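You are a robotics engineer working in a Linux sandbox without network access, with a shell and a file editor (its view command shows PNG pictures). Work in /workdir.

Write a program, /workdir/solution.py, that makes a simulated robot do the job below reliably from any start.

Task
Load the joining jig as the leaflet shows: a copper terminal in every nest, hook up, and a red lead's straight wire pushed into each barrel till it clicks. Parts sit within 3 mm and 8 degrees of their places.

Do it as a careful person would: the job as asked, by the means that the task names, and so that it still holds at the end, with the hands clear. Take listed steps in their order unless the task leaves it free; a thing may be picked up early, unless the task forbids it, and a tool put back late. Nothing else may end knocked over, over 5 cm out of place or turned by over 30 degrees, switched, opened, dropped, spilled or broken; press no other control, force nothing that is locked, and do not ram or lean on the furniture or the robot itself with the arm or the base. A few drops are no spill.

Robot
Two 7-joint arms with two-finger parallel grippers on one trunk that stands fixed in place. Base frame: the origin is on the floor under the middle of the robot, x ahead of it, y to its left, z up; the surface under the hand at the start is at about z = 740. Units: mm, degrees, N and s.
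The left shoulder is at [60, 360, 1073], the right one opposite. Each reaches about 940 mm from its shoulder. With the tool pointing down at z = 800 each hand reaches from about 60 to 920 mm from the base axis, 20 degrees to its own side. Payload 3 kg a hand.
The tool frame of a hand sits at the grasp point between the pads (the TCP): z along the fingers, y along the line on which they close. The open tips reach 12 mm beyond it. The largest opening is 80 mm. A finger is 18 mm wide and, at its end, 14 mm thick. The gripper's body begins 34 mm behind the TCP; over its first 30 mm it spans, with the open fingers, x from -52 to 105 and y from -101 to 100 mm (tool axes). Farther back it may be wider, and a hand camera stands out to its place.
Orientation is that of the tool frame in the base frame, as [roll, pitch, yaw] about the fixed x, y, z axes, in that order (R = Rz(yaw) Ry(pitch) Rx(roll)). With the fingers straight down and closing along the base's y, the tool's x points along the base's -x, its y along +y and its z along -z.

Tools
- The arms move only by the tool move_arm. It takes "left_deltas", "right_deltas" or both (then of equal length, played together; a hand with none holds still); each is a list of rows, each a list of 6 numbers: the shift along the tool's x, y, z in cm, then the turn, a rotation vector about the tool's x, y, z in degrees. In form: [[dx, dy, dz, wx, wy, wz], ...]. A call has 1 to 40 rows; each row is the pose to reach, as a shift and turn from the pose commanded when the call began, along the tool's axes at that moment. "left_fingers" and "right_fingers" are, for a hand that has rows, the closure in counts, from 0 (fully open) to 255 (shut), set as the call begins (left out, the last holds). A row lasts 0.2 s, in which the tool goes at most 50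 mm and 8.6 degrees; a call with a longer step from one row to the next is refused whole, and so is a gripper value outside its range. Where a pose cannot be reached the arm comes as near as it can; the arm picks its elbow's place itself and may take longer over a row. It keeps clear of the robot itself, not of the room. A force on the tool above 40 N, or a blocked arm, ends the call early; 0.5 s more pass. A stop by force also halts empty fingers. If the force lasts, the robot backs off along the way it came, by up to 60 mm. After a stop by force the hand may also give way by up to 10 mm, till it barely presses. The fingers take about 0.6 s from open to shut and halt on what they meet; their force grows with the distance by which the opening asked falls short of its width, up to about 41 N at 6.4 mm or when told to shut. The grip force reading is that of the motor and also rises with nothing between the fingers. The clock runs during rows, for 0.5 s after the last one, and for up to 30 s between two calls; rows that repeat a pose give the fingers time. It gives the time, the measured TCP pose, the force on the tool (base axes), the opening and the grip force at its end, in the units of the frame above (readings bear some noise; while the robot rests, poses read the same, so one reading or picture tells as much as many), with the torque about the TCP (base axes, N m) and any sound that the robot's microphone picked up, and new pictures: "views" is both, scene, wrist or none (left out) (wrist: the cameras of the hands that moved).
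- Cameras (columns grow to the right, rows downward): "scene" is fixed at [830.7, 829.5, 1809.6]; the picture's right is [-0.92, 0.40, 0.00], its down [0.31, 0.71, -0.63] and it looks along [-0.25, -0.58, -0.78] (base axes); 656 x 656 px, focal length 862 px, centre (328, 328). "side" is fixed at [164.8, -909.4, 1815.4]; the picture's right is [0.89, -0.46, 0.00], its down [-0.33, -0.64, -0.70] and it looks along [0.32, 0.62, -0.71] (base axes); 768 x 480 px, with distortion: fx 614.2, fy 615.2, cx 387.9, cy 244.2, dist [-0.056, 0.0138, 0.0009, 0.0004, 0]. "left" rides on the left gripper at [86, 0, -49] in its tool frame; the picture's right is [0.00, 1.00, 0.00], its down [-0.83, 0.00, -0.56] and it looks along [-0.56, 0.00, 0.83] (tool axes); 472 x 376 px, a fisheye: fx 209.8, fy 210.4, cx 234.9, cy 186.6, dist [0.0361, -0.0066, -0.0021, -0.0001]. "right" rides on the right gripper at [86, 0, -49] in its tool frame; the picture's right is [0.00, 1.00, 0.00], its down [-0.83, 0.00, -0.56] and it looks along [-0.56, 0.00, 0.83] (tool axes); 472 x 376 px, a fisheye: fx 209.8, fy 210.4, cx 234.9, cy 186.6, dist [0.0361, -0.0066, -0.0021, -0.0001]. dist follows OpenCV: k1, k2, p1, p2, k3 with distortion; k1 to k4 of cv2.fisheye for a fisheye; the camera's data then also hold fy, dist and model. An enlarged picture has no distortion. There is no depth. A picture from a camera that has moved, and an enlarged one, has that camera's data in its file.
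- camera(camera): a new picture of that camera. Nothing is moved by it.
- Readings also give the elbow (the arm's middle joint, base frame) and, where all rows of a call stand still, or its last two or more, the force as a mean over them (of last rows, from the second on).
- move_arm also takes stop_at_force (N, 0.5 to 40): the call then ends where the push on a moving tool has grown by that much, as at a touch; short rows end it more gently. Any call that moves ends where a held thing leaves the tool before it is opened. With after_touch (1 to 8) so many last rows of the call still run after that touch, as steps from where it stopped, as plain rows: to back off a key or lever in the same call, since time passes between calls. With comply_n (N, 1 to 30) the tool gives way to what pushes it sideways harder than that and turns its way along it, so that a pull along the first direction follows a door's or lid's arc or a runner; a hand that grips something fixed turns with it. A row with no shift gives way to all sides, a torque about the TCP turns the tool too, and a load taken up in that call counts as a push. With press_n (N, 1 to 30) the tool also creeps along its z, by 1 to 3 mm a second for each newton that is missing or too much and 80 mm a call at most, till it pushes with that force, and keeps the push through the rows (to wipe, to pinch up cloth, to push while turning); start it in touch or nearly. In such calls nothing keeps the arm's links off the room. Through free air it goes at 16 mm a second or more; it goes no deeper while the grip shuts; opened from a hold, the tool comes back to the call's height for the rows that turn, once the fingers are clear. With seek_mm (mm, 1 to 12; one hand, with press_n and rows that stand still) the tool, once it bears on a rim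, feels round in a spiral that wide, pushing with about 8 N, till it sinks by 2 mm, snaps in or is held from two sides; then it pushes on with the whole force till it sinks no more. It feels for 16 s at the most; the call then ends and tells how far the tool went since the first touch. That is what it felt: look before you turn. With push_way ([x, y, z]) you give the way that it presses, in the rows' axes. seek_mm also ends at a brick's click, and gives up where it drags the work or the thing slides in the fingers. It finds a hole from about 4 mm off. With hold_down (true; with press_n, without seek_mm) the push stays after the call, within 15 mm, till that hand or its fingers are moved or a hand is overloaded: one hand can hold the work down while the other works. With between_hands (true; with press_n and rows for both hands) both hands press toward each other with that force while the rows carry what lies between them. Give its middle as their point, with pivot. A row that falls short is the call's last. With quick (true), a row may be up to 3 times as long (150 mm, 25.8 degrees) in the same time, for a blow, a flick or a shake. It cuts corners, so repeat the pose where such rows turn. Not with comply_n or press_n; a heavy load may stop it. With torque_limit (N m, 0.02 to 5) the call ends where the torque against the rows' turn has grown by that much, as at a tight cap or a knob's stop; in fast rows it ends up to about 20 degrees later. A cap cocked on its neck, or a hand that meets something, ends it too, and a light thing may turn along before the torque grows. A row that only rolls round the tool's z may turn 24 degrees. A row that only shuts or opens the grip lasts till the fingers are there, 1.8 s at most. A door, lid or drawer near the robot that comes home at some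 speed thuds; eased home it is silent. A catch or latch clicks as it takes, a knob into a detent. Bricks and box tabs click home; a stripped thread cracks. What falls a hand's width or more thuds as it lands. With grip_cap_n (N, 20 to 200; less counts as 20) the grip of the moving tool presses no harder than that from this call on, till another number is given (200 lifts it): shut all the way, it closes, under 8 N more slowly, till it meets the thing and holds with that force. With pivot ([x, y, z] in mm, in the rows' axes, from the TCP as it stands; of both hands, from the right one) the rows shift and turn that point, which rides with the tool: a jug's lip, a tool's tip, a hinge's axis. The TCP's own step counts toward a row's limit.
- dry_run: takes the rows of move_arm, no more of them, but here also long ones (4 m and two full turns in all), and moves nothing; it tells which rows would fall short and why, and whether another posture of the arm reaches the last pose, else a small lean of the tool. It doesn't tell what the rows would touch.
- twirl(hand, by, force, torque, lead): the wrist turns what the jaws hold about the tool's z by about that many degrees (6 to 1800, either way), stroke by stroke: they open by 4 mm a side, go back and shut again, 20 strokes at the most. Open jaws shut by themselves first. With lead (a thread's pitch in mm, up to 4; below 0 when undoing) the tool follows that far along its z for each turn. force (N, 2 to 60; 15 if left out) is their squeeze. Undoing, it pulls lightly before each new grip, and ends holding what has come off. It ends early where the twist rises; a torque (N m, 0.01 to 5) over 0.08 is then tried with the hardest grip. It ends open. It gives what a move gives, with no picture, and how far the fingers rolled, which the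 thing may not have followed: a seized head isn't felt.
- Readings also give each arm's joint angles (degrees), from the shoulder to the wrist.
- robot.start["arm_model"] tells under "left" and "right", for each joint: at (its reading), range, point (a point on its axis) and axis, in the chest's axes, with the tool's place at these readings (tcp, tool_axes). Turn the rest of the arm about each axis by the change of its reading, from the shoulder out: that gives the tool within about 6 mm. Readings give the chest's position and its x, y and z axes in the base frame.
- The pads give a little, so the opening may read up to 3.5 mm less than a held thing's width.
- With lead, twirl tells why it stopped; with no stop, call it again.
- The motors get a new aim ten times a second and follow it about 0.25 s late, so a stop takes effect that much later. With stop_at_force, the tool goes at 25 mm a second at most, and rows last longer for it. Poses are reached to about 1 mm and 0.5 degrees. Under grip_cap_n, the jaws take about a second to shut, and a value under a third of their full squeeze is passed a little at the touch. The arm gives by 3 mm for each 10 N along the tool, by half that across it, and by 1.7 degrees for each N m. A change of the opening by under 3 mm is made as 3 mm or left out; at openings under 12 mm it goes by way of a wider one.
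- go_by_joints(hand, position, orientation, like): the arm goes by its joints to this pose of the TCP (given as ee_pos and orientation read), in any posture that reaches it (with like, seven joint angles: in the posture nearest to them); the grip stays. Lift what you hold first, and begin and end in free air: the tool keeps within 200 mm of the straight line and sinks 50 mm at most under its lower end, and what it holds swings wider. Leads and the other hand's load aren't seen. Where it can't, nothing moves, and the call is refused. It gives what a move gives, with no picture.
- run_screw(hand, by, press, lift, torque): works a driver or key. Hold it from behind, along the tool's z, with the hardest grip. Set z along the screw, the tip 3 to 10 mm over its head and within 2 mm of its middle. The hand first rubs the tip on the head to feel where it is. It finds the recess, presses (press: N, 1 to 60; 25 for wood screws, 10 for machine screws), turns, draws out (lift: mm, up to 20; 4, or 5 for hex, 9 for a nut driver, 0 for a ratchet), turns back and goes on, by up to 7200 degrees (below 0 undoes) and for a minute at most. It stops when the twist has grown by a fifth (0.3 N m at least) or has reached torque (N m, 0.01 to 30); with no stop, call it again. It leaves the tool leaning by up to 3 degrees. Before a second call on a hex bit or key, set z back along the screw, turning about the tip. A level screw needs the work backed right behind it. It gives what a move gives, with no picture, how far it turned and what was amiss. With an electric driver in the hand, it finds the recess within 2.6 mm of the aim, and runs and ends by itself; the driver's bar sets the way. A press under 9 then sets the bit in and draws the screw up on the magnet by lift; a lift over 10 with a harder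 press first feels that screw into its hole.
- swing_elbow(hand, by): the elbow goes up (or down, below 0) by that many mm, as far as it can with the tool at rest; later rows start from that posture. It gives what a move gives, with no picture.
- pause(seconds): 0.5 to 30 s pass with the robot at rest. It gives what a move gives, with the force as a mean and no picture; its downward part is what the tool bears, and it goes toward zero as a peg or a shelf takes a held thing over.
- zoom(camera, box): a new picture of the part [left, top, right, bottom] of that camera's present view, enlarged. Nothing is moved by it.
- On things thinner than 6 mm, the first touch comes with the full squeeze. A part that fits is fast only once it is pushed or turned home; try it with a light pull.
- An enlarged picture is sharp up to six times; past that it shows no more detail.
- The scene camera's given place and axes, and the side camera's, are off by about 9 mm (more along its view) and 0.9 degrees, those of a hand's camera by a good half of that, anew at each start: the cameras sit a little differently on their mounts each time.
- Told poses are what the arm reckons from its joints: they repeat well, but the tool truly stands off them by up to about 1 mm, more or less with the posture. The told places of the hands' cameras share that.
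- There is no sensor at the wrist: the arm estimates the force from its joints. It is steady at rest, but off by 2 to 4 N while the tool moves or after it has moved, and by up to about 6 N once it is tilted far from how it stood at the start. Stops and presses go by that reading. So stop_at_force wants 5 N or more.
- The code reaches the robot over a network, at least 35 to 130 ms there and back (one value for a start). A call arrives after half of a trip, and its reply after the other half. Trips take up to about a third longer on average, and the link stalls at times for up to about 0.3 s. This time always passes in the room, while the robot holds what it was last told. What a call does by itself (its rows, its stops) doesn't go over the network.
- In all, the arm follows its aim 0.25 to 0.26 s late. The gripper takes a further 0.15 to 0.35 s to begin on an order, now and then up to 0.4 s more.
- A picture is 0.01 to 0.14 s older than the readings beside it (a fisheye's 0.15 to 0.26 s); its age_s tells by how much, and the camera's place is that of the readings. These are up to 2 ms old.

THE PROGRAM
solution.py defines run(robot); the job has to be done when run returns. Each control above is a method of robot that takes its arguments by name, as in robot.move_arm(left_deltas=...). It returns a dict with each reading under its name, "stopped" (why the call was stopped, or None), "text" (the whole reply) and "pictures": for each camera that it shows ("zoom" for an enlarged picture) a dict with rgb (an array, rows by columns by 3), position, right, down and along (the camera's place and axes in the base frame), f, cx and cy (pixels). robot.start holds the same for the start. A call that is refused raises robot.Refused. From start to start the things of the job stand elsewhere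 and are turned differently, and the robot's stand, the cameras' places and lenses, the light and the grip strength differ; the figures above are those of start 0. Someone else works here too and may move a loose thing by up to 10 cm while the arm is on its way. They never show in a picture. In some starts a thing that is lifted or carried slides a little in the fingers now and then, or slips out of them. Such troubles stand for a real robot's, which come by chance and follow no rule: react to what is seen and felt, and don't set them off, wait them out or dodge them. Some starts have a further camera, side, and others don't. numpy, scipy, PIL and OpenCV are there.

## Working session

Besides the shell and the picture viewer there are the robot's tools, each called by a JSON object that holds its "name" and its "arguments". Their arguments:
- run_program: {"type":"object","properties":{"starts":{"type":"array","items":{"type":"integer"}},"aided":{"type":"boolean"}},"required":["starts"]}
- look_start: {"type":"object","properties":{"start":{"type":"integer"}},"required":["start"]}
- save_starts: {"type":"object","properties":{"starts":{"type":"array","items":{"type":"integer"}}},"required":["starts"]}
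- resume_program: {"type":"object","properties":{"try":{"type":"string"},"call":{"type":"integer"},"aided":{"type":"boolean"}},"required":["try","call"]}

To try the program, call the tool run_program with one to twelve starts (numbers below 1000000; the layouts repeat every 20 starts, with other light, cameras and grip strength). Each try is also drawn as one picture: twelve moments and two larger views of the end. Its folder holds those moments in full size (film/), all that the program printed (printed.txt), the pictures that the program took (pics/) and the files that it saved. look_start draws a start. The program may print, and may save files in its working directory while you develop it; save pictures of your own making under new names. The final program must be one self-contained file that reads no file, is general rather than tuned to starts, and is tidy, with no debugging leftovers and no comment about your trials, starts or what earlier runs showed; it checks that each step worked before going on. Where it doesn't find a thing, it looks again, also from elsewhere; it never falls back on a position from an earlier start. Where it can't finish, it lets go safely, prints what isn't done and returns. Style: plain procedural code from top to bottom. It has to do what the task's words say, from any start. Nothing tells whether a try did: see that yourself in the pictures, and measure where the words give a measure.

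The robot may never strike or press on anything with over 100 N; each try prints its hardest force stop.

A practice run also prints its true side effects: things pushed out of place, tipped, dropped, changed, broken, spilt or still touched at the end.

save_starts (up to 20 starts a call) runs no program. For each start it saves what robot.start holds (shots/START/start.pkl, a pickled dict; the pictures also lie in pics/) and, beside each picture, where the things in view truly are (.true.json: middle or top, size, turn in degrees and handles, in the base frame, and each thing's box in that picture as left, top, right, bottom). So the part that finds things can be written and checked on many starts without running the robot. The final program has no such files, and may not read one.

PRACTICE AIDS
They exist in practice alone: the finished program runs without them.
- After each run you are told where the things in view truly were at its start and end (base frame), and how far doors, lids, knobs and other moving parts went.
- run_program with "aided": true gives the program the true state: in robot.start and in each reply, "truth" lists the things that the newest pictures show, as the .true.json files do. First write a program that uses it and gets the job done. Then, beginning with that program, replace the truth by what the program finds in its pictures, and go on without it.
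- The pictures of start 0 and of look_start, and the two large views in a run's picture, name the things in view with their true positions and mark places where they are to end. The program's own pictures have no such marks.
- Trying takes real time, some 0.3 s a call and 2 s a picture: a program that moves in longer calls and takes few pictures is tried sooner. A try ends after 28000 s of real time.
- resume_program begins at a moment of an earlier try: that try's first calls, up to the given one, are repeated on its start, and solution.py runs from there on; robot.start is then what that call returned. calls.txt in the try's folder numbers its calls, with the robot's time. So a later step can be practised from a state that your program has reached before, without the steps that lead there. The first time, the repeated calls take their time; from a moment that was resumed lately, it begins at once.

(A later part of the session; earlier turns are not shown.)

View /workdir/v/a.png

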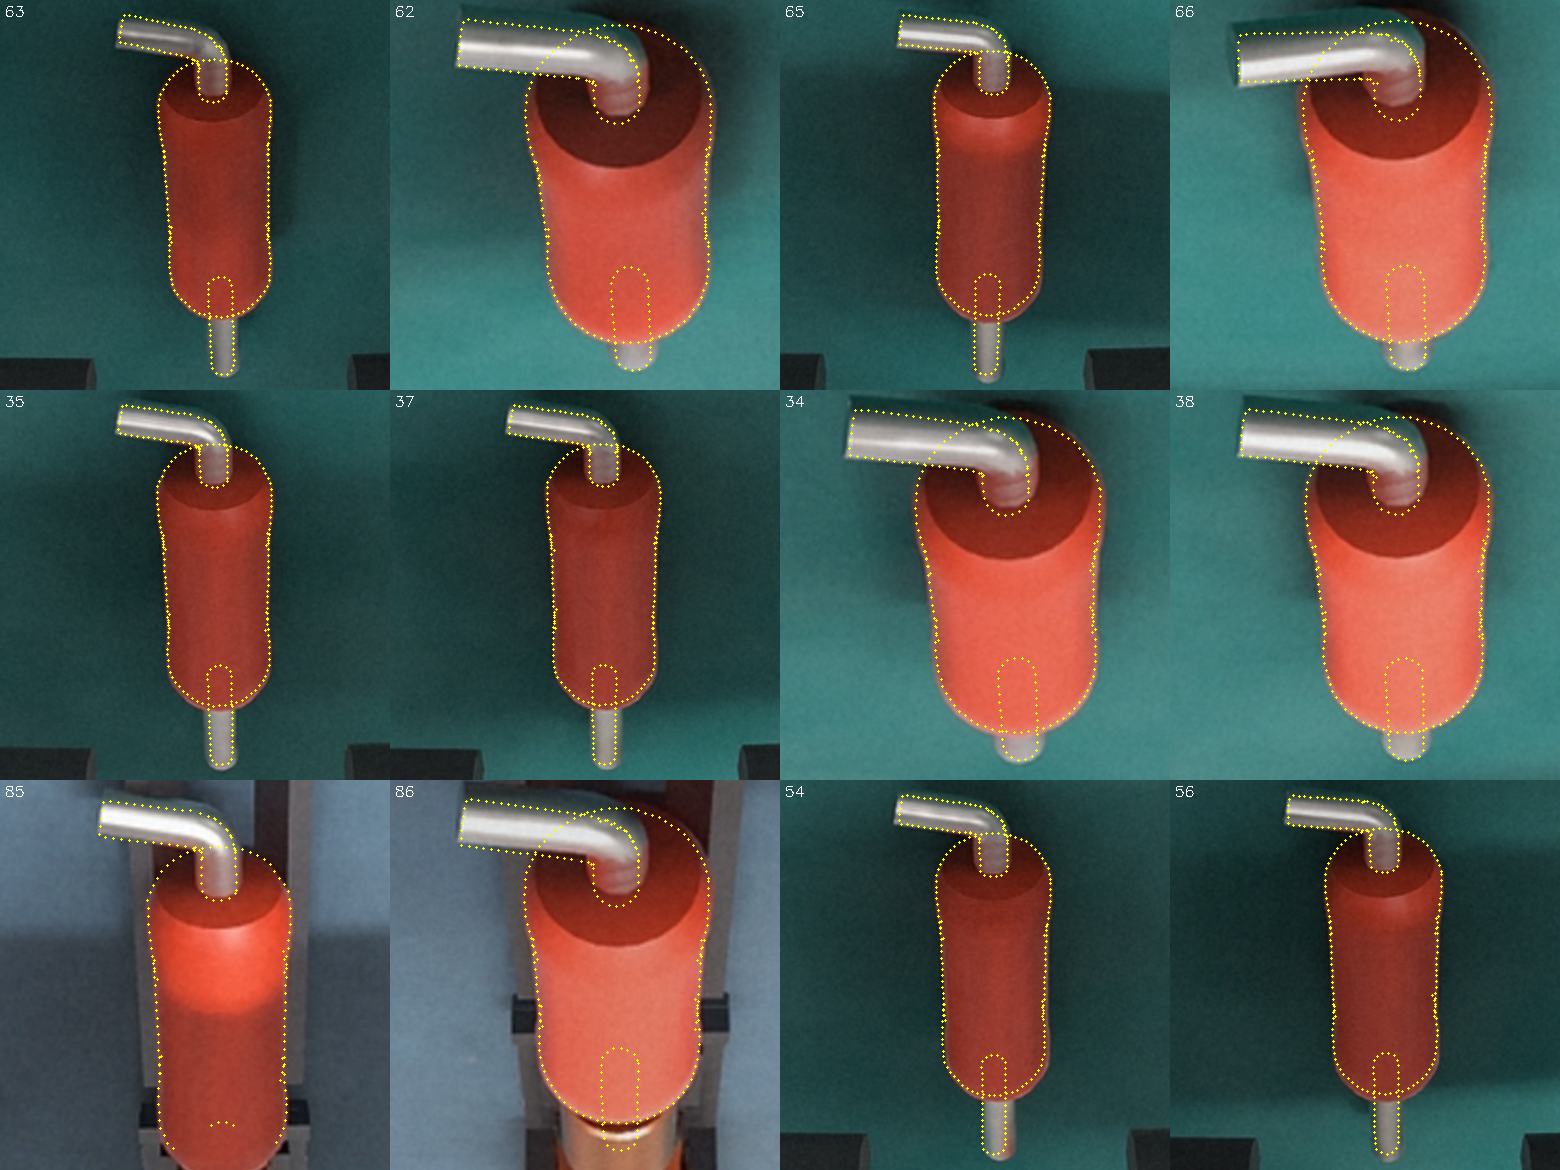

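```bash
cd /workdir && wc -l src/*.py && cat src/10_shapes.py
```

```text
  183 src/10_shapes.py
  201 src/20_motion.py
  222 src/30_vision.py
  172 src/40_setup.py
  243 src/50_parts.py
  178 src/60_plan.py
  311 src/70_job.py
   37 src/dev.py
 1547 total
"""Load the joining jig: a copper terminal in every nest and a red lead clicked into each barrel.

Lengths are in mm, angles in degrees, forces in N, and poses are 4 x 4 matrices in the base frame.
A hand's frame sits at its TCP with x ahead (away from its camera) and z up the fingers.
The jig's frame sits in the middle of its plate's top, with x from the rails to the nests.
A part's frame lies on its long axis, with x as it will point in the jig.
A shape is a list of convex pieces, each given by its corners.
"""
import math
from itertools import product
from types import SimpleNamespace

import cv2
import numpy as np
from numpy.linalg import inv, norm
from scipy.optimize import least_squares
from scipy.spatial.transform import Rotation


class Trouble(Exception):
    """A step did not work out and the situation has to be looked at again."""


# ---------------------------------------------------------------- poses

def pose(x=0.0, y=0.0, z=0.0, yaw=0.0, pitch=0.0, roll=0.0):
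    cy, sy, cp, sp, cr, sr = (f(math.radians(a)) for a in (yaw, pitch, roll) for f in (math.cos, math.sin))
    return np.array([[cy * cp, cy * sp * sr - sy * cr, cy * sp * cr + sy * sr, x],
                     [sy * cp, sy * sp * sr + cy * cr, sy * sp * cr - cy * sr, y],
                     [-sp, cp * sr, cp * cr, z],
                     [0.0, 0.0, 0.0, 1.0]])


def numbers(T):
    """The x, y, z, yaw, pitch and roll of a pose."""
    angles = (math.atan2(T[1, 0], T[0, 0]), math.atan2(-T[2, 0], math.hypot(T[2, 1], T[2, 2])),
              math.atan2(T[2, 1], T[2, 2]))
    return np.array([*T[:3, 3], *map(math.degrees, angles)])


def apply(T, points):
    return np.asarray(points, float) @ T[:3, :3].T + T[:3, 3]


def raised(T, height):
    return pose(z=height) @ T


def levelled(T):
    return pose(*numbers(T)[:4])


def difference(A, B):
    """The distance and the angle between two poses."""
    cosine = (np.trace(A[:3, :3].T @ B[:3, :3]) - 1) / 2
    return norm(A[:3, 3] - B[:3, 3]), math.degrees(math.acos(np.clip(cosine, -1, 1)))


def is_near(A, B, distance, angle):
    return bool(np.less(difference(A, B), (distance, angle)).all())


def wrapped(angle, middle=0.0):
    return (angle - middle + 180) % 360 - 180 + middle


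# ---------------------------------------------------------------- shapes

def block(xs, ys, zs):
    return np.array(list(product(xs, ys, zs)), float)


def prism_x(xs, section):
    return np.array([(x, y, z) for x in xs for y, z in section], float)


def prism_y(ys, section):
    return np.array([(x, y, z) for y in ys for x, z in section], float)


def turned(profile, sides=20):
    """A body of revolution about x, from (x, radius) pairs."""
    around = (np.arange(sides) + 0.5) * 2 * np.pi / sides
    return np.array([(x, r * math.cos(a), r * math.sin(a)) for x, r in profile for a in around])


def terminal_shape():
    barrel = turned([(-20.4, 4.7), (-20.1, 5.0), (-6.8, 5.0)])
    neck = np.vstack([turned([(-6.8, 4.9)], 8), block([0.6], (-6, 6), (-5, -3.5))])
    plates = [block((0.6, 13.4), (-6, 6), (-5, -3.5)), block((8.4, 13.4), (-6, 6), (7.5, 9))]
    arc = np.radians(np.linspace(-90, 90, 7))
    hook = [prism_y((-6, 6), [(13.4 + r * math.cos(a), 2 + r * math.sin(a)) for r in (7, 5.5) for a in arc[k:k + 2]])
            for k in range(6)]
    return [barrel, neck] + plates + hook


def sleeve_shape():
    end = [(16.14, 5.43), (14.24, 6.4), (11.58, 6.43), (6.84, 6.13)]
    return [turned(end), turned([(-x, r) for x, r in end]), turned([(-6.84, 6.13), (6.84, 6.13)])]


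def wire_shape(radius):
    """The straight wire ahead of the sleeve and the bent tail behind it."""
    bend = pose(-20.16, -2.85)
    rings = [turned([(-16.1, radius)], 12)]
    rings += [apply(bend @ pose(yaw=angle) @ pose(-run, 2.85), turned([(0, radius)], 12))
              for angle, run in ((0, 0), (26, 0), (52, 0), (78, 0), (78, 7.64))]
    straight = turned([(16.1, radius), (32.14, radius), (33.34, 0.64)], 12)
    return [straight] + [np.vstack(rings[k:k + 2]) for k in range(5)]


def station_shape():
    """The faces of a station's lip, floor, walls and rails that look upward or inward.

    The outer upright faces are left out, as they take on the colour of the plate.
    """
    pieces = [prism_y((-9, 9), [(1.5, 3.68), (3.74, 3.68), (4.59, 1.47)]),
              block((4.59, 29.93), (-8.96, 8.96), [1.47]), block((29.93, 46.28), (-6.41, 6.41), [1.47]),
              prism_y((-9, 9), [(46.28, 6.53), (46.28, 10), (47.8, 11.6), (49.98, 11.6)])]
    for s in (1, -1):
        pieces += [prism_x((-51.08, -4.05), [(s * 3.19, 0), (s * 6.17, 3.01)]),
                   prism_x((-51.08, -4.05), [(s * 6.17, 3.01), (s * 8.24, 3.01)]),
                   prism_x((5.9, 17.97), [(s * 2.6, 1.47), (s * 4.88, 3.83), (s * 6.93, 3.83)]),
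                   prism_x((29.93, 46.28), [(s * 6.41, 1.47), (s * 7.57, 6.53), (s * 9.06, 6.53)])]
    return pieces


def hand_shape(opening):
    """The two fingers and the body of a gripper."""
    section = [(0, -TIP), (14, -TIP), (26, 15), (26, 34), (0, 34)]
    fingers = [prism_x((-9, 9), [(s * (opening / 2 + y), z) for y, z in section]) for s in (1, -1)]
    return fingers + [block((-27, 27), (-101, 101), (34, 60))]


def grid(xs, ys, zs, spacing):
    """Points on the faces of a box."""
    axes = [np.linspace(a, b, int((b - a) / spacing) + 2) for a, b in (xs, ys, zs)]
    points = np.array(list(product(*axes)))
    return points[((points == points[0]) | (points == points[-1])).any(axis=1)]


TIP = 12.4
TABLE_HEIGHT = 740.0
PLATE_HALF = (56.6, 201.4)
PLATE_THICKNESS = 10.0
STATIONS = [160.0 - 40.0 * k for k in range(9)]
EASEL_HALF_WIDTH, EASEL_HEIGHT, EASEL_DEPTH = 212.0, 260.0, 154.0

PLATE = [block((-PLATE_HALF[0], PLATE_HALF[0]), (y, y + PLATE_HALF[1] / 5), [0])
         for y in np.arange(-5, 5) * PLATE_HALF[1] / 5]
FITTINGS = [piece + (0, y, 0) for y in STATIONS for piece in station_shape()]
EASEL = [prism_y((y, y + EASEL_HALF_WIDTH / 2), [(t * EASEL_DEPTH, t * EASEL_HEIGHT) for t in (k / 4, (k + 1) / 4)])
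         for y in np.arange(-2, 2) * EASEL_HALF_WIDTH / 2 for k in range(4)]

FINGER_POINTS = np.vstack([grid((-9, 9), (0, 14.5), (-TIP, 0), 4), grid((-9, 9), (0, 20), (0, 10), 6),
                           grid((-10, 10), (0, 27), (10, 34), 8)])
BODY_POINTS = np.vstack([grid((-31, 31), (-105, 105), (30, 100), 9), grid((28, 57), (-22, 22), (41, 100), 9),
                         grid((-113, -70), (-20, 20), (31, 75), 8), grid((-60, 60), (-60, 60), (100, 300), 25)])

# For each kind of part: its coloured body, its bare wires, its seat in a station, and the (pitch, roll)
# in which it can lie on a flat top.
TERMINAL = SimpleNamespace(name='terminal', body=terminal_shape(), wires=[], seat=pose(25.4, 0, 6.47),
                           rests=[(0, 0), (-2.7, 90), (-2.7, -90), (-7.9, 180)])
LEAD = SimpleNamespace(name='lead', body=sleeve_shape(), wires=wire_shape(1.95), seat=pose(-16.15, 0, 6.45),
                       rests=[(0, 0)])
KINDS = (TERMINAL, LEAD)

# The shiny wire mirrors the ground with its lower side, so only a band along its top shows.
WIRE_GLINT = [piece + (0, 0, 0.65) for piece in wire_shape(1.55)]


def corners(kind, T):
    return apply(T, np.vstack(kind.body + kind.wires))


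def resting(kind, T, floor):
    """The pose moved up or down till the part's lowest corner is at the height of the floor."""
    return raised(T, floor - corners(kind, T)[:, 2].min())


def seat(jig, kind, station):
    return jig @ pose(y=STATIONS[station]) @ kind.seat
```

```bash
cd /workdir && cat src/20_motion.py
```

```text
# ---------------------------------------------------------------- room and reach

HANDS = ('left', 'right')
SIDE = {'left': 1, 'right': -1}
OTHER = {'left': 'right', 'right': 'left'}
TOOL = np.diag([-1.0, 1.0, -1.0, 1.0])
MAP_CORNER, MAP_SIZE = np.array([150.0, -850.0]), (1100, 1700)
WRIST_REACH = 712.0
PART_HEIGHT = 15.0


def paint(heights, points, margin=0):
    """Raise the height map to the top of these points, over their footprint."""
    cells = np.round(points[:, :2] - MAP_CORNER).astype(np.int32)
    low = np.maximum(cells.min(axis=0) - margin, 0)
    high = np.maximum(cells.max(axis=0) + margin + 1, 0)
    window = heights[low[0]:high[0], low[1]:high[1]]
    if window.size:
        footprint = np.zeros(window.shape, np.uint8)
        hull = cv2.convexHull((cells - low)[:, ::-1].copy())
        cv2.fillConvexPoly(footprint, hull, 1)
        footprint = cv2.dilate(footprint, np.ones((2 * margin + 1, 2 * margin + 1), np.uint8))
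        window[footprint > 0] = np.maximum(window[footprint > 0], points[:, 2].max())


def fixed_heights(S):
    """The height map of the table, the jig's plate and the easel, with a margin round the easel."""
    heights = np.full(MAP_SIZE, S.table, np.float32)
    if S.jig is not None:
        paint(heights, apply(S.jig, np.vstack(PLATE)), 1)
    if S.easel is not None:
        x, y = np.ogrid[:MAP_SIZE[0], :MAP_SIZE[1]]
        ahead, aside = (row[0] * (x + MAP_CORNER[0]) + row[1] * (y + MAP_CORNER[1]) + row[3] for row in inv(S.easel)[:2])
        slope = np.clip((ahead + 4) / EASEL_DEPTH, 0, 1) * EASEL_HEIGHT
        heights = np.maximum(heights, S.table + slope * (abs(aside) < EASEL_HALF_WIDTH + 10)).astype(np.float32)
    return heights


def seated_parts(S):
    return [(kind, seat(S.jig, kind, station)) for kind in KINDS for station in S.loaded[kind.name]]


def height_map(S, without=None, fittings=True):
    heights = S.heights.copy()
    if fittings and S.jig is not None:
        for piece in FITTINGS:
            paint(heights, apply(S.jig, piece))
    for kind, T in seated_parts(S) + [(part.kind, part.pose) for part in S.loose if part is not without]:
        for piece in [np.vstack(kind.body)] + kind.wires:
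            paint(heights, apply(T, piece), 2)
    return heights


def hand_points(opening):
    finger = FINGER_POINTS + (0, opening / 2, 0)
    return np.vstack([finger, finger * (1, -1, 1), BODY_POINTS])


def clearance(heights, points, T):
    """How far the points, carried by the pose, are above what is under them."""
    world = apply(T, points)
    cells = np.clip(np.round(world[:, :2] - MAP_CORNER).astype(int), 0, np.array(MAP_SIZE) - 1)
    return (world[:, 2] - heights[cells[:, 0], cells[:, 1]]).min()


def arm_numbers(S, hand, T):
    """The numbers of a hand's pose, with its yaw on the branch that the wrist can turn to, and the wrist's turn."""
    values = numbers(T)
    ray = T[:3, 3] - S.shoulder[hand]
    middle = math.degrees(math.atan2(ray[1], ray[0])) - 45 * SIDE[hand]
    values[3] = wrapped(values[3], middle)
    return values, values[3] - middle


def spare_reach(S, hand, T):
    """How much farther the arm could stretch at this pose; below zero where it is out of reach."""
    ray = T[:3, 3] + 207 * T[:3, 2] - S.shoulder[hand]
    along = ray @ T[:3, 2]
    across = math.sqrt(max(ray @ ray - along ** 2, 0))
    if abs(arm_numbers(S, hand, T)[1]) > 150 or T[0, 3] < 300 or across < 300:
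        return -100.0
    if any(is_near(T, goal, 20, 15) for goal in S.unreached[hand]):
        return -100.0
    return WRIST_REACH - math.hypot(across - 88, along)


# ---------------------------------------------------------------- moving

def told(S, hand):
    roll, pitch, yaw = S.reply[hand + '_orientation']
    return pose(*S.reply[hand + '_ee_pos'], yaw, pitch, roll) @ TOOL


def width(S, hand):
    return S.reply[hand + '_width']


def force(S, hand):
    return np.array(S.reply[hand + '_ft_force'], float)


def waypoints(S, hand, start, goal, step):
    a, b = arm_numbers(S, hand, start)[0], arm_numbers(S, hand, goal)[0]
    count = math.ceil(max(norm(b[:3] - a[:3]) / step, norm(b[3:] - a[3:]) / 7, 1))
    return [pose(*(a + (b - a) * k / count)) for k in range(1, count + 1)]


def move(S, hand, goals, step=45.0, opening=None, **options):
    """Lead the hand straight from goal to goal, with a short rest at each. False if it was stopped short."""
    path = []
    for goal in goals:
        path += waypoints(S, hand, path[-1] if path else S.aim[hand], goal, step) + [goal]
    path = path or [S.aim[hand]]
    if opening is not None:
        options[hand + '_fingers'] = int(np.clip(round(255 * (1 - opening / 80)), 0, 255))
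    for first in range(0, len(path), 24):
        batch = path[first:first + 24]
        shifts = [TOOL @ inv(S.aim[hand]) @ T @ TOOL for T in batch]
        rows = [[*map(float, D[:3, 3] / 10), *map(float, Rotation.from_matrix(D[:3, :3]).as_rotvec(degrees=True))]
                for D in shifts]
        S.reply = S.robot.move_arm(**{hand + '_deltas': rows}, **options)
        S.clicked = S.clicked or any(word in str(S.reply.get('heard', '')) for word in ('snap', 'click'))
        stopped = S.reply['stopped'] or 'out of reach' in S.reply['text']
        S.aim[hand] = told(S, hand) if stopped else batch[-1]
        dev_move(S, hand, batch, options)  #DEV
        if S.held and width(S, hand) < S.held.width - 4:
            S.held, S.last_seen = None, told(S, hand)[:3, 3]
            raise Trouble('the part slipped out of the fingers')
        if stopped:
            return False
    return True


def lower(S, hand, goal, limit, step=3.0):
    """Lower the hand gently to the goal, or till it meets something. Gives the height left above the goal."""
    if not move(S, hand, [goal], step=step, stop_at_force=limit):
        S.aim[hand] = raised(goal, told(S, hand)[2, 3] - goal[2, 3])
    return told(S, hand)[2, 3] - goal[2, 3]


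def route(S, hand, start, goal, heights, points):
    """Up, across and down from start to goal, as low as clears everything on the way."""
    level = max(T[2, 3] + 9 - clearance(heights, points, T) for T in [start] + waypoints(S, hand, start, goal, 10))
    rise, fall = level - start[2, 3], level - goal[2, 3]
    return [raised(start, rise)] * int(rise > 0) + [raised(goal, fall)] * int(fall > 0) + [goal]


def fly(S, hand, stops, opening=None):
    """Move through free air by way of the stops. False if the arm does not get to the last one."""
    heights = np.maximum(height_map(S), S.table + PART_HEIGHT)
    points = hand_points(max(width(S, hand), opening or 0))
    if S.held:
        points = np.vstack([points, corners(S.held.kind, S.held.pose)])
    goals = [S.aim[hand]]
    for stop in stops:
        goals += route(S, hand, goals[-1], stop, heights, points)
    if not move(S, hand, goals[1:], opening=opening):
        if norm(force(S, hand)) > 15:
            raise Trouble(f'the {hand} hand met something on its way')
        return False
    if not is_near(told(S, hand), stops[-1], 2.0, 1.0):
        S.aim[hand] = told(S, hand)
        move(S, hand, stops[-1:])
    # Joint friction leaves a chance error, so only a share of what is left is taken as a lasting offset.
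    S.aim[hand] = pose(*(0.2 * (told(S, hand) - S.aim[hand])[:3, 3])) @ S.aim[hand]
    return is_near(told(S, hand), stops[-1], 3.0, 2.0)


def park(S, hand):
    """Take the hand to its own side and, if the arm has wound itself up, give it its first posture again."""
    place = pose(380, 480 * SIDE[hand], S.table + 260)
    if not fly(S, hand, [place]) or is_wound_up(S, hand):
        fly(S, hand, [raised(S.aim[hand], max(place[2, 3] - S.aim[hand][2, 3], 0))])
        x, y, z, yaw, pitch, roll = map(float, numbers(place @ TOOL))
        try:
            S.reply = S.robot.go_by_joints(hand=hand, position=[x, y, z], orientation=[roll, pitch, yaw],
                                           like=S.robot.start[hand + '_joint angles'])
            S.aim[hand] = told(S, hand)
            dev_move(S, hand, [place], {'by_joints': 1})  #DEV
        except S.robot.Refused as refusal:
            raise Trouble(f'the {hand} arm could not be parked ({refusal})')
    S.working = None


def is_wound_up(S, hand):
    return max(abs(S.reply[hand + '_joint angles'][k]) for k in (0, 2, 4)) > 125


def travel(S, hand, goal, opening=None, via=()):
    """Bring the hand to a pose in free air, once the other hand is out of the way."""
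    if S.working == OTHER[hand]:
        park(S, OTHER[hand])
    for afresh in (False, True):
        if afresh:
            park(S, hand)
        S.working = hand
        if fly(S, hand, [*via, goal], opening):
            return
    S.unreached[hand].append(goal)
    raise Trouble(f'the {hand} arm did not reach its goal')
```

```bash
cd /workdir && cat src/30_vision.py
```

```text
# ---------------------------------------------------------------- pictures

WARM = -0.13


def camera_pose(picture):
    T = np.eye(4)
    axes = np.array([picture['right'], picture['down'], picture['along']], float).T
    T[:3, :3], T[:3, 3] = Rotation.from_matrix(axes).as_matrix(), picture['position']
    return T


def make_view(S, hand, picture):
    """A picture with its camera and its colour maps.

    'cool' is high on the table, lower on the jig's plate, zero on grey and below zero on copper and red.
    'dull' is lowest on what is bright and grey, which shows bare wire on any ground.
    """
    rgb = cv2.GaussianBlur(picture['rgb'].astype(np.float32), (0, 0), 0.8)
    red, green, blue = cv2.split(rgb)
    cyan = (green + blue) / 2
    cool = (cyan - red) / (cyan + red + 10)
    return SimpleNamespace(
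        hand=hand, grip=told(S, hand), opening=width(S, hand), told=camera_pose(picture),
        eye=camera_pose(picture) @ S.mount[hand], f=picture['f'], size=cool.shape, rgb=rgb,
        centre=np.array([picture['cx'], picture['cy']]) - 0.5, cool=cool, warm=cool < WARM,
        dull=abs(cool) - 0.2 * np.log(cyan + red + 20))


def zoom(S, hand, middle, half):
    """An enlarged, undistorted picture of a square in the hand camera's view."""
    size = np.array(S.lens[hand]['rgb'].shape[1::-1])
    half = min(half, size.min() / 2)
    middle = np.clip(middle, half, size - half)
    box = [float(v) for v in (*(middle - half), *(middle + half))]
    reply = S.robot.zoom(camera=hand, box=box)
    dev_picture(S, hand, reply['pictures']['zoom'], reply.get('truth'))  #DEV
    return make_view(S, hand, reply['pictures']['zoom'])


def look_wide(S, hand):
    lens = S.lens[hand]
    return zoom(S, hand, np.array([lens['cx'], lens['cy'] - 0.12 * lens['f']]), 0.66 * lens['f'])


def look_at(S, hand, point, radius):
    lens = S.lens[hand]
    ray = apply(inv(told(S, hand) @ S.bracket[hand] @ S.mount[hand]), point)
    off_axis = max(math.hypot(ray[0], ray[1]), 1e-6)
    angle = math.atan2(off_axis, ray[2])
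    bent = angle * (1 + sum(k * angle ** (2 * n + 2) for n, k in enumerate(lens['dist'])))
    middle = np.array([lens['cx'], lens['cy']]) + lens['f'] * bent * ray[:2] / off_axis
    return zoom(S, hand, middle, lens['f'] * math.atan(radius / norm(ray)))


def viewpoint(S, hand, point, yaw, distance, pitch=0.0):
    """The pose of the hand from which its camera has the point in the middle of its view."""
    T = pose(yaw=yaw, pitch=pitch)
    T[:3, 3] = point - apply(T @ S.bracket[hand], (0, 0, distance))
    return T


def project(view, points):
    """The pixels and the depths of points of the base frame."""
    local = (points - view.eye[:3, 3]) @ view.eye[:3, :3]
    return view.centre + view.f * local[..., :2] / np.maximum(local[..., 2:], 1.0), local[..., 2]


def on_plane(view, pixel, height):
    ray = view.eye[:3, :3] @ np.append((pixel - view.centre) / view.f, 1.0)
    return view.eye[:3, 3] + ray * (height - view.eye[2, 3]) / min(ray[2], -1e-3)


def pixels_per_mm(view, point):
    return view.f / max(project(view, point)[1], 20.0)


def hulls(view, shape, T):
    """For each piece in view, the corners on its outline and their pixels, in order."""
    found = []
    for piece in shape:
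        pixels, depths = project(view, apply(T, piece))
        if depths.min() > 8 and (pixels.max(axis=0) > 0).all() and (pixels.min(axis=0) < view.size[::-1]).all():
            order = cv2.convexHull(pixels.astype(np.float32), returnPoints=False)[:, 0]
            found.append((piece[order], pixels[order]))
    return found


def filled(view, polygons):
    mask = np.zeros(view.size, np.uint8)
    for _, pixels in polygons:
        cv2.fillConvexPoly(mask, np.round(pixels * 16).astype(np.int32), 1, shift=4)
    return mask > 0


def silhouette(view, shape, T):
    return filled(view, hulls(view, shape, T))


def grown(mask, radius):
    size = 2 * max(int(round(radius)), 1) + 1
    return cv2.dilate(mask.astype(np.uint8), cv2.getStructuringElement(cv2.MORPH_ELLIPSE, (size, size))) > 0


def hand_mask(view):
    return grown(silhouette(view, hand_shape(view.opening), view.grip), view.f / 130)


def parts_mask(view, parts, margin):
    mask = np.zeros(view.size, bool)
    for kind, T in parts:
        shown = silhouette(view, kind.body + kind.wires, T)
        if shown.any():
            mask |= grown(shown, 1 + margin * pixels_per_mm(view, T[:3, 3]))
    return mask


def held_parts(S, view):
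    return [(S.held.kind, view.grip @ S.held.pose)] if S.held else []


# ---------------------------------------------------------------- fitting shapes to pictures

def outline(view, shape, T, hidden):
    """Points along the visible outline of a shape: where they are, their pixels and the outward normals."""
    polygons = hulls(view, shape, T)
    if not polygons:
        return np.zeros((0, 3)), np.zeros((0, 2)), np.zeros((0, 2))
    a, pa = (np.vstack([polygon[k] for polygon in polygons]) for k in (0, 1))
    b, pb = (np.vstack([np.roll(polygon[k], -1, axis=0) for polygon in polygons]) for k in (0, 1))
    lengths = np.maximum(norm(pb - pa, axis=1), 1e-6)
    ends = np.cumsum(np.minimum(lengths, 1000))
    marks = np.arange(1.0, ends[-1], 3.0)
    edge = np.searchsorted(ends, marks)
    back = (ends[edge] - marks) / np.minimum(lengths[edge], 1000)
    points = apply(T, b[edge] + (a - b)[edge] * back[:, None])
    normals = ((pb - pa) / lengths[:, None])[edge][:, ::-1] * (1, -1)
    pixels = project(view, points)[0]
    keep = ((pixels > 5) & (pixels < np.array(view.size[::-1]) - 6)).all(axis=1)
    points, pixels, normals = points[keep], pixels[keep], normals[keep]
    column, row = np.round(pixels + 2 * normals).astype(int).T
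    keep = ~(filled(view, polygons) | hidden)[row, column]
    return points[keep], pixels[keep], normals[keep]


def find_edges(image, pixels, normals, reach):
    """How far along each normal a map steps up, or a colour picture changes, and by how much."""
    offsets = np.arange(-math.ceil(reach) - 2.0, math.ceil(reach) + 2.1, 0.5)
    profile = 0
    for aside in (-1.5, 0, 1.5):
        probes = (pixels + aside * normals[:, ::-1] * (-1, 1))[:, None] + normals[:, None] * offsets[:, None]
        profile += cv2.remap(image, probes.astype(np.float32), None, cv2.INTER_LINEAR, borderMode=cv2.BORDER_REPLICATE)
    if image.ndim == 3:
        steps, offsets = norm(profile[:, 4:] - profile[:, :-4], axis=2) / 3, offsets[2:-2]
    else:
        steps, offsets = (profile[:, 6:] - profile[:, :-6]) / 3, offsets[3:-3]
    before, here, after = steps[:, :-2], steps[:, 1:-1], steps[:, 2:]
    nearness = np.exp(-0.5 * (offsets[1:-1] / (0.7 * reach)) ** 2)
    merit = np.maximum(here, 0) * (here >= before) * (here >= after) * nearness
    best = np.arange(len(pixels)), merit.argmax(axis=1)
    curve = np.minimum(before[best] - 2 * here[best] + after[best], -1e-6)
    offset = offsets[1:-1][best[1]] + np.clip(0.25 * (before[best] - after[best]) / curve, -0.5, 0.5)
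    return offset, here[best] * (merit[best] > 0)


def fit(sights, layers, start, frame, slack, reaches, shift=np.zeros(6)):
    """Move a thing from its start pose till its outline lies on the edges in the pictures.

    sights: (view, mask of what is hidden) pairs. layers: (shape, name of the map, contrast expected), the
    nearer first. slack: how far the thing may be off along and about the frame's axes. reaches: how far
    edges are sought in each round. Gives the pose, its covariance and the share of the outline that was found.
    """
    stiffness = np.diag(1 / np.square(slack))
    T = frame @ pose(*shift) @ inv(frame) @ start
    for reach in reaches:
        normal_matrix, pull = stiffness.copy(), -stiffness @ shift
        local, found, sought = inv(frame @ pose(*shift)), 0, 0
        for view, hidden in sights:
            for shape, channel, contrast in layers:
                points, pixels, normals = outline(view, shape, T, hidden)
                if len(layers) > 1:
                    hidden = hidden | grown(silhouette(view, shape, T), 2)
                if len(points) == 0:
                    continue
                scale = view.f / project(view, points)[1]
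                offset, step = find_edges(getattr(view, channel), pixels, normals, max(reach * np.median(scale), 2.0))
                miss = offset / scale
                noise = 0.15 + 0.4 / scale
                trust = np.clip(2 * step / contrast - 0.5, 0, 1)
                weight = trust / (1 + (miss / np.maximum(0.6 * reach, 1.5 * noise)) ** 2) ** 2 / noise ** 2 / (1 + scale)
                outward = np.c_[normals, -((pixels - view.centre) * normals).sum(axis=1) / view.f]
                outward = outward @ (local @ view.eye)[:3, :3].T
                jacobian = np.c_[outward, np.radians(np.cross(apply(local, points), outward))[:, ::-1]]
                normal_matrix += jacobian.T @ (jacobian * weight[:, None])
                pull += jacobian.T @ (weight * miss)
                found += (trust * (abs(miss) < 0.25 + 2 * noise)).sum()
                sought += len(points)
        shift = shift + np.linalg.solve(normal_matrix, pull)
        T = frame @ pose(*shift) @ inv(frame) @ start
    dev_fit(sights, layers, T, found / max(sought, 20))  #DEV
    return SimpleNamespace(pose=T, shift=shift, covariance=inv(normal_matrix), support=found / max(sought, 20))


def layers_of(kind):
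    return [(kind.body, 'cool', 0.15), (WIRE_GLINT, 'dull', 0.12)] if kind.wires else [(kind.body, 'cool', 0.15)]


PLATE_BY_COLOUR = [(PLATE, 'cool', 0.08)]
JIG_BY_COLOUR = [(FITTINGS, 'cool', 0.06)] + PLATE_BY_COLOUR
JIG_BY_EDGES = [(FITTINGS, 'rgb', 14.0), (PLATE, 'rgb', 14.0)]


def fit_jig(S, view, start, spot, slack, *stages):
    """Fit the jig in stages of (layers, reaches), turning about a spot in its own frame, with parts masked out."""
    parts = seated_parts(S) + held_parts(S, view) + [(part.kind, part.pose) for part in S.loose]
    hidden = hand_mask(view) | parts_mask(view, parts, 1.2) | grown(view.warm, 2)
    found = SimpleNamespace(shift=np.zeros(6))
    for layers, reaches in stages:
        found = fit([(view, hidden)], layers, start, start @ pose(*spot), slack, reaches, found.shift)
    return found
```

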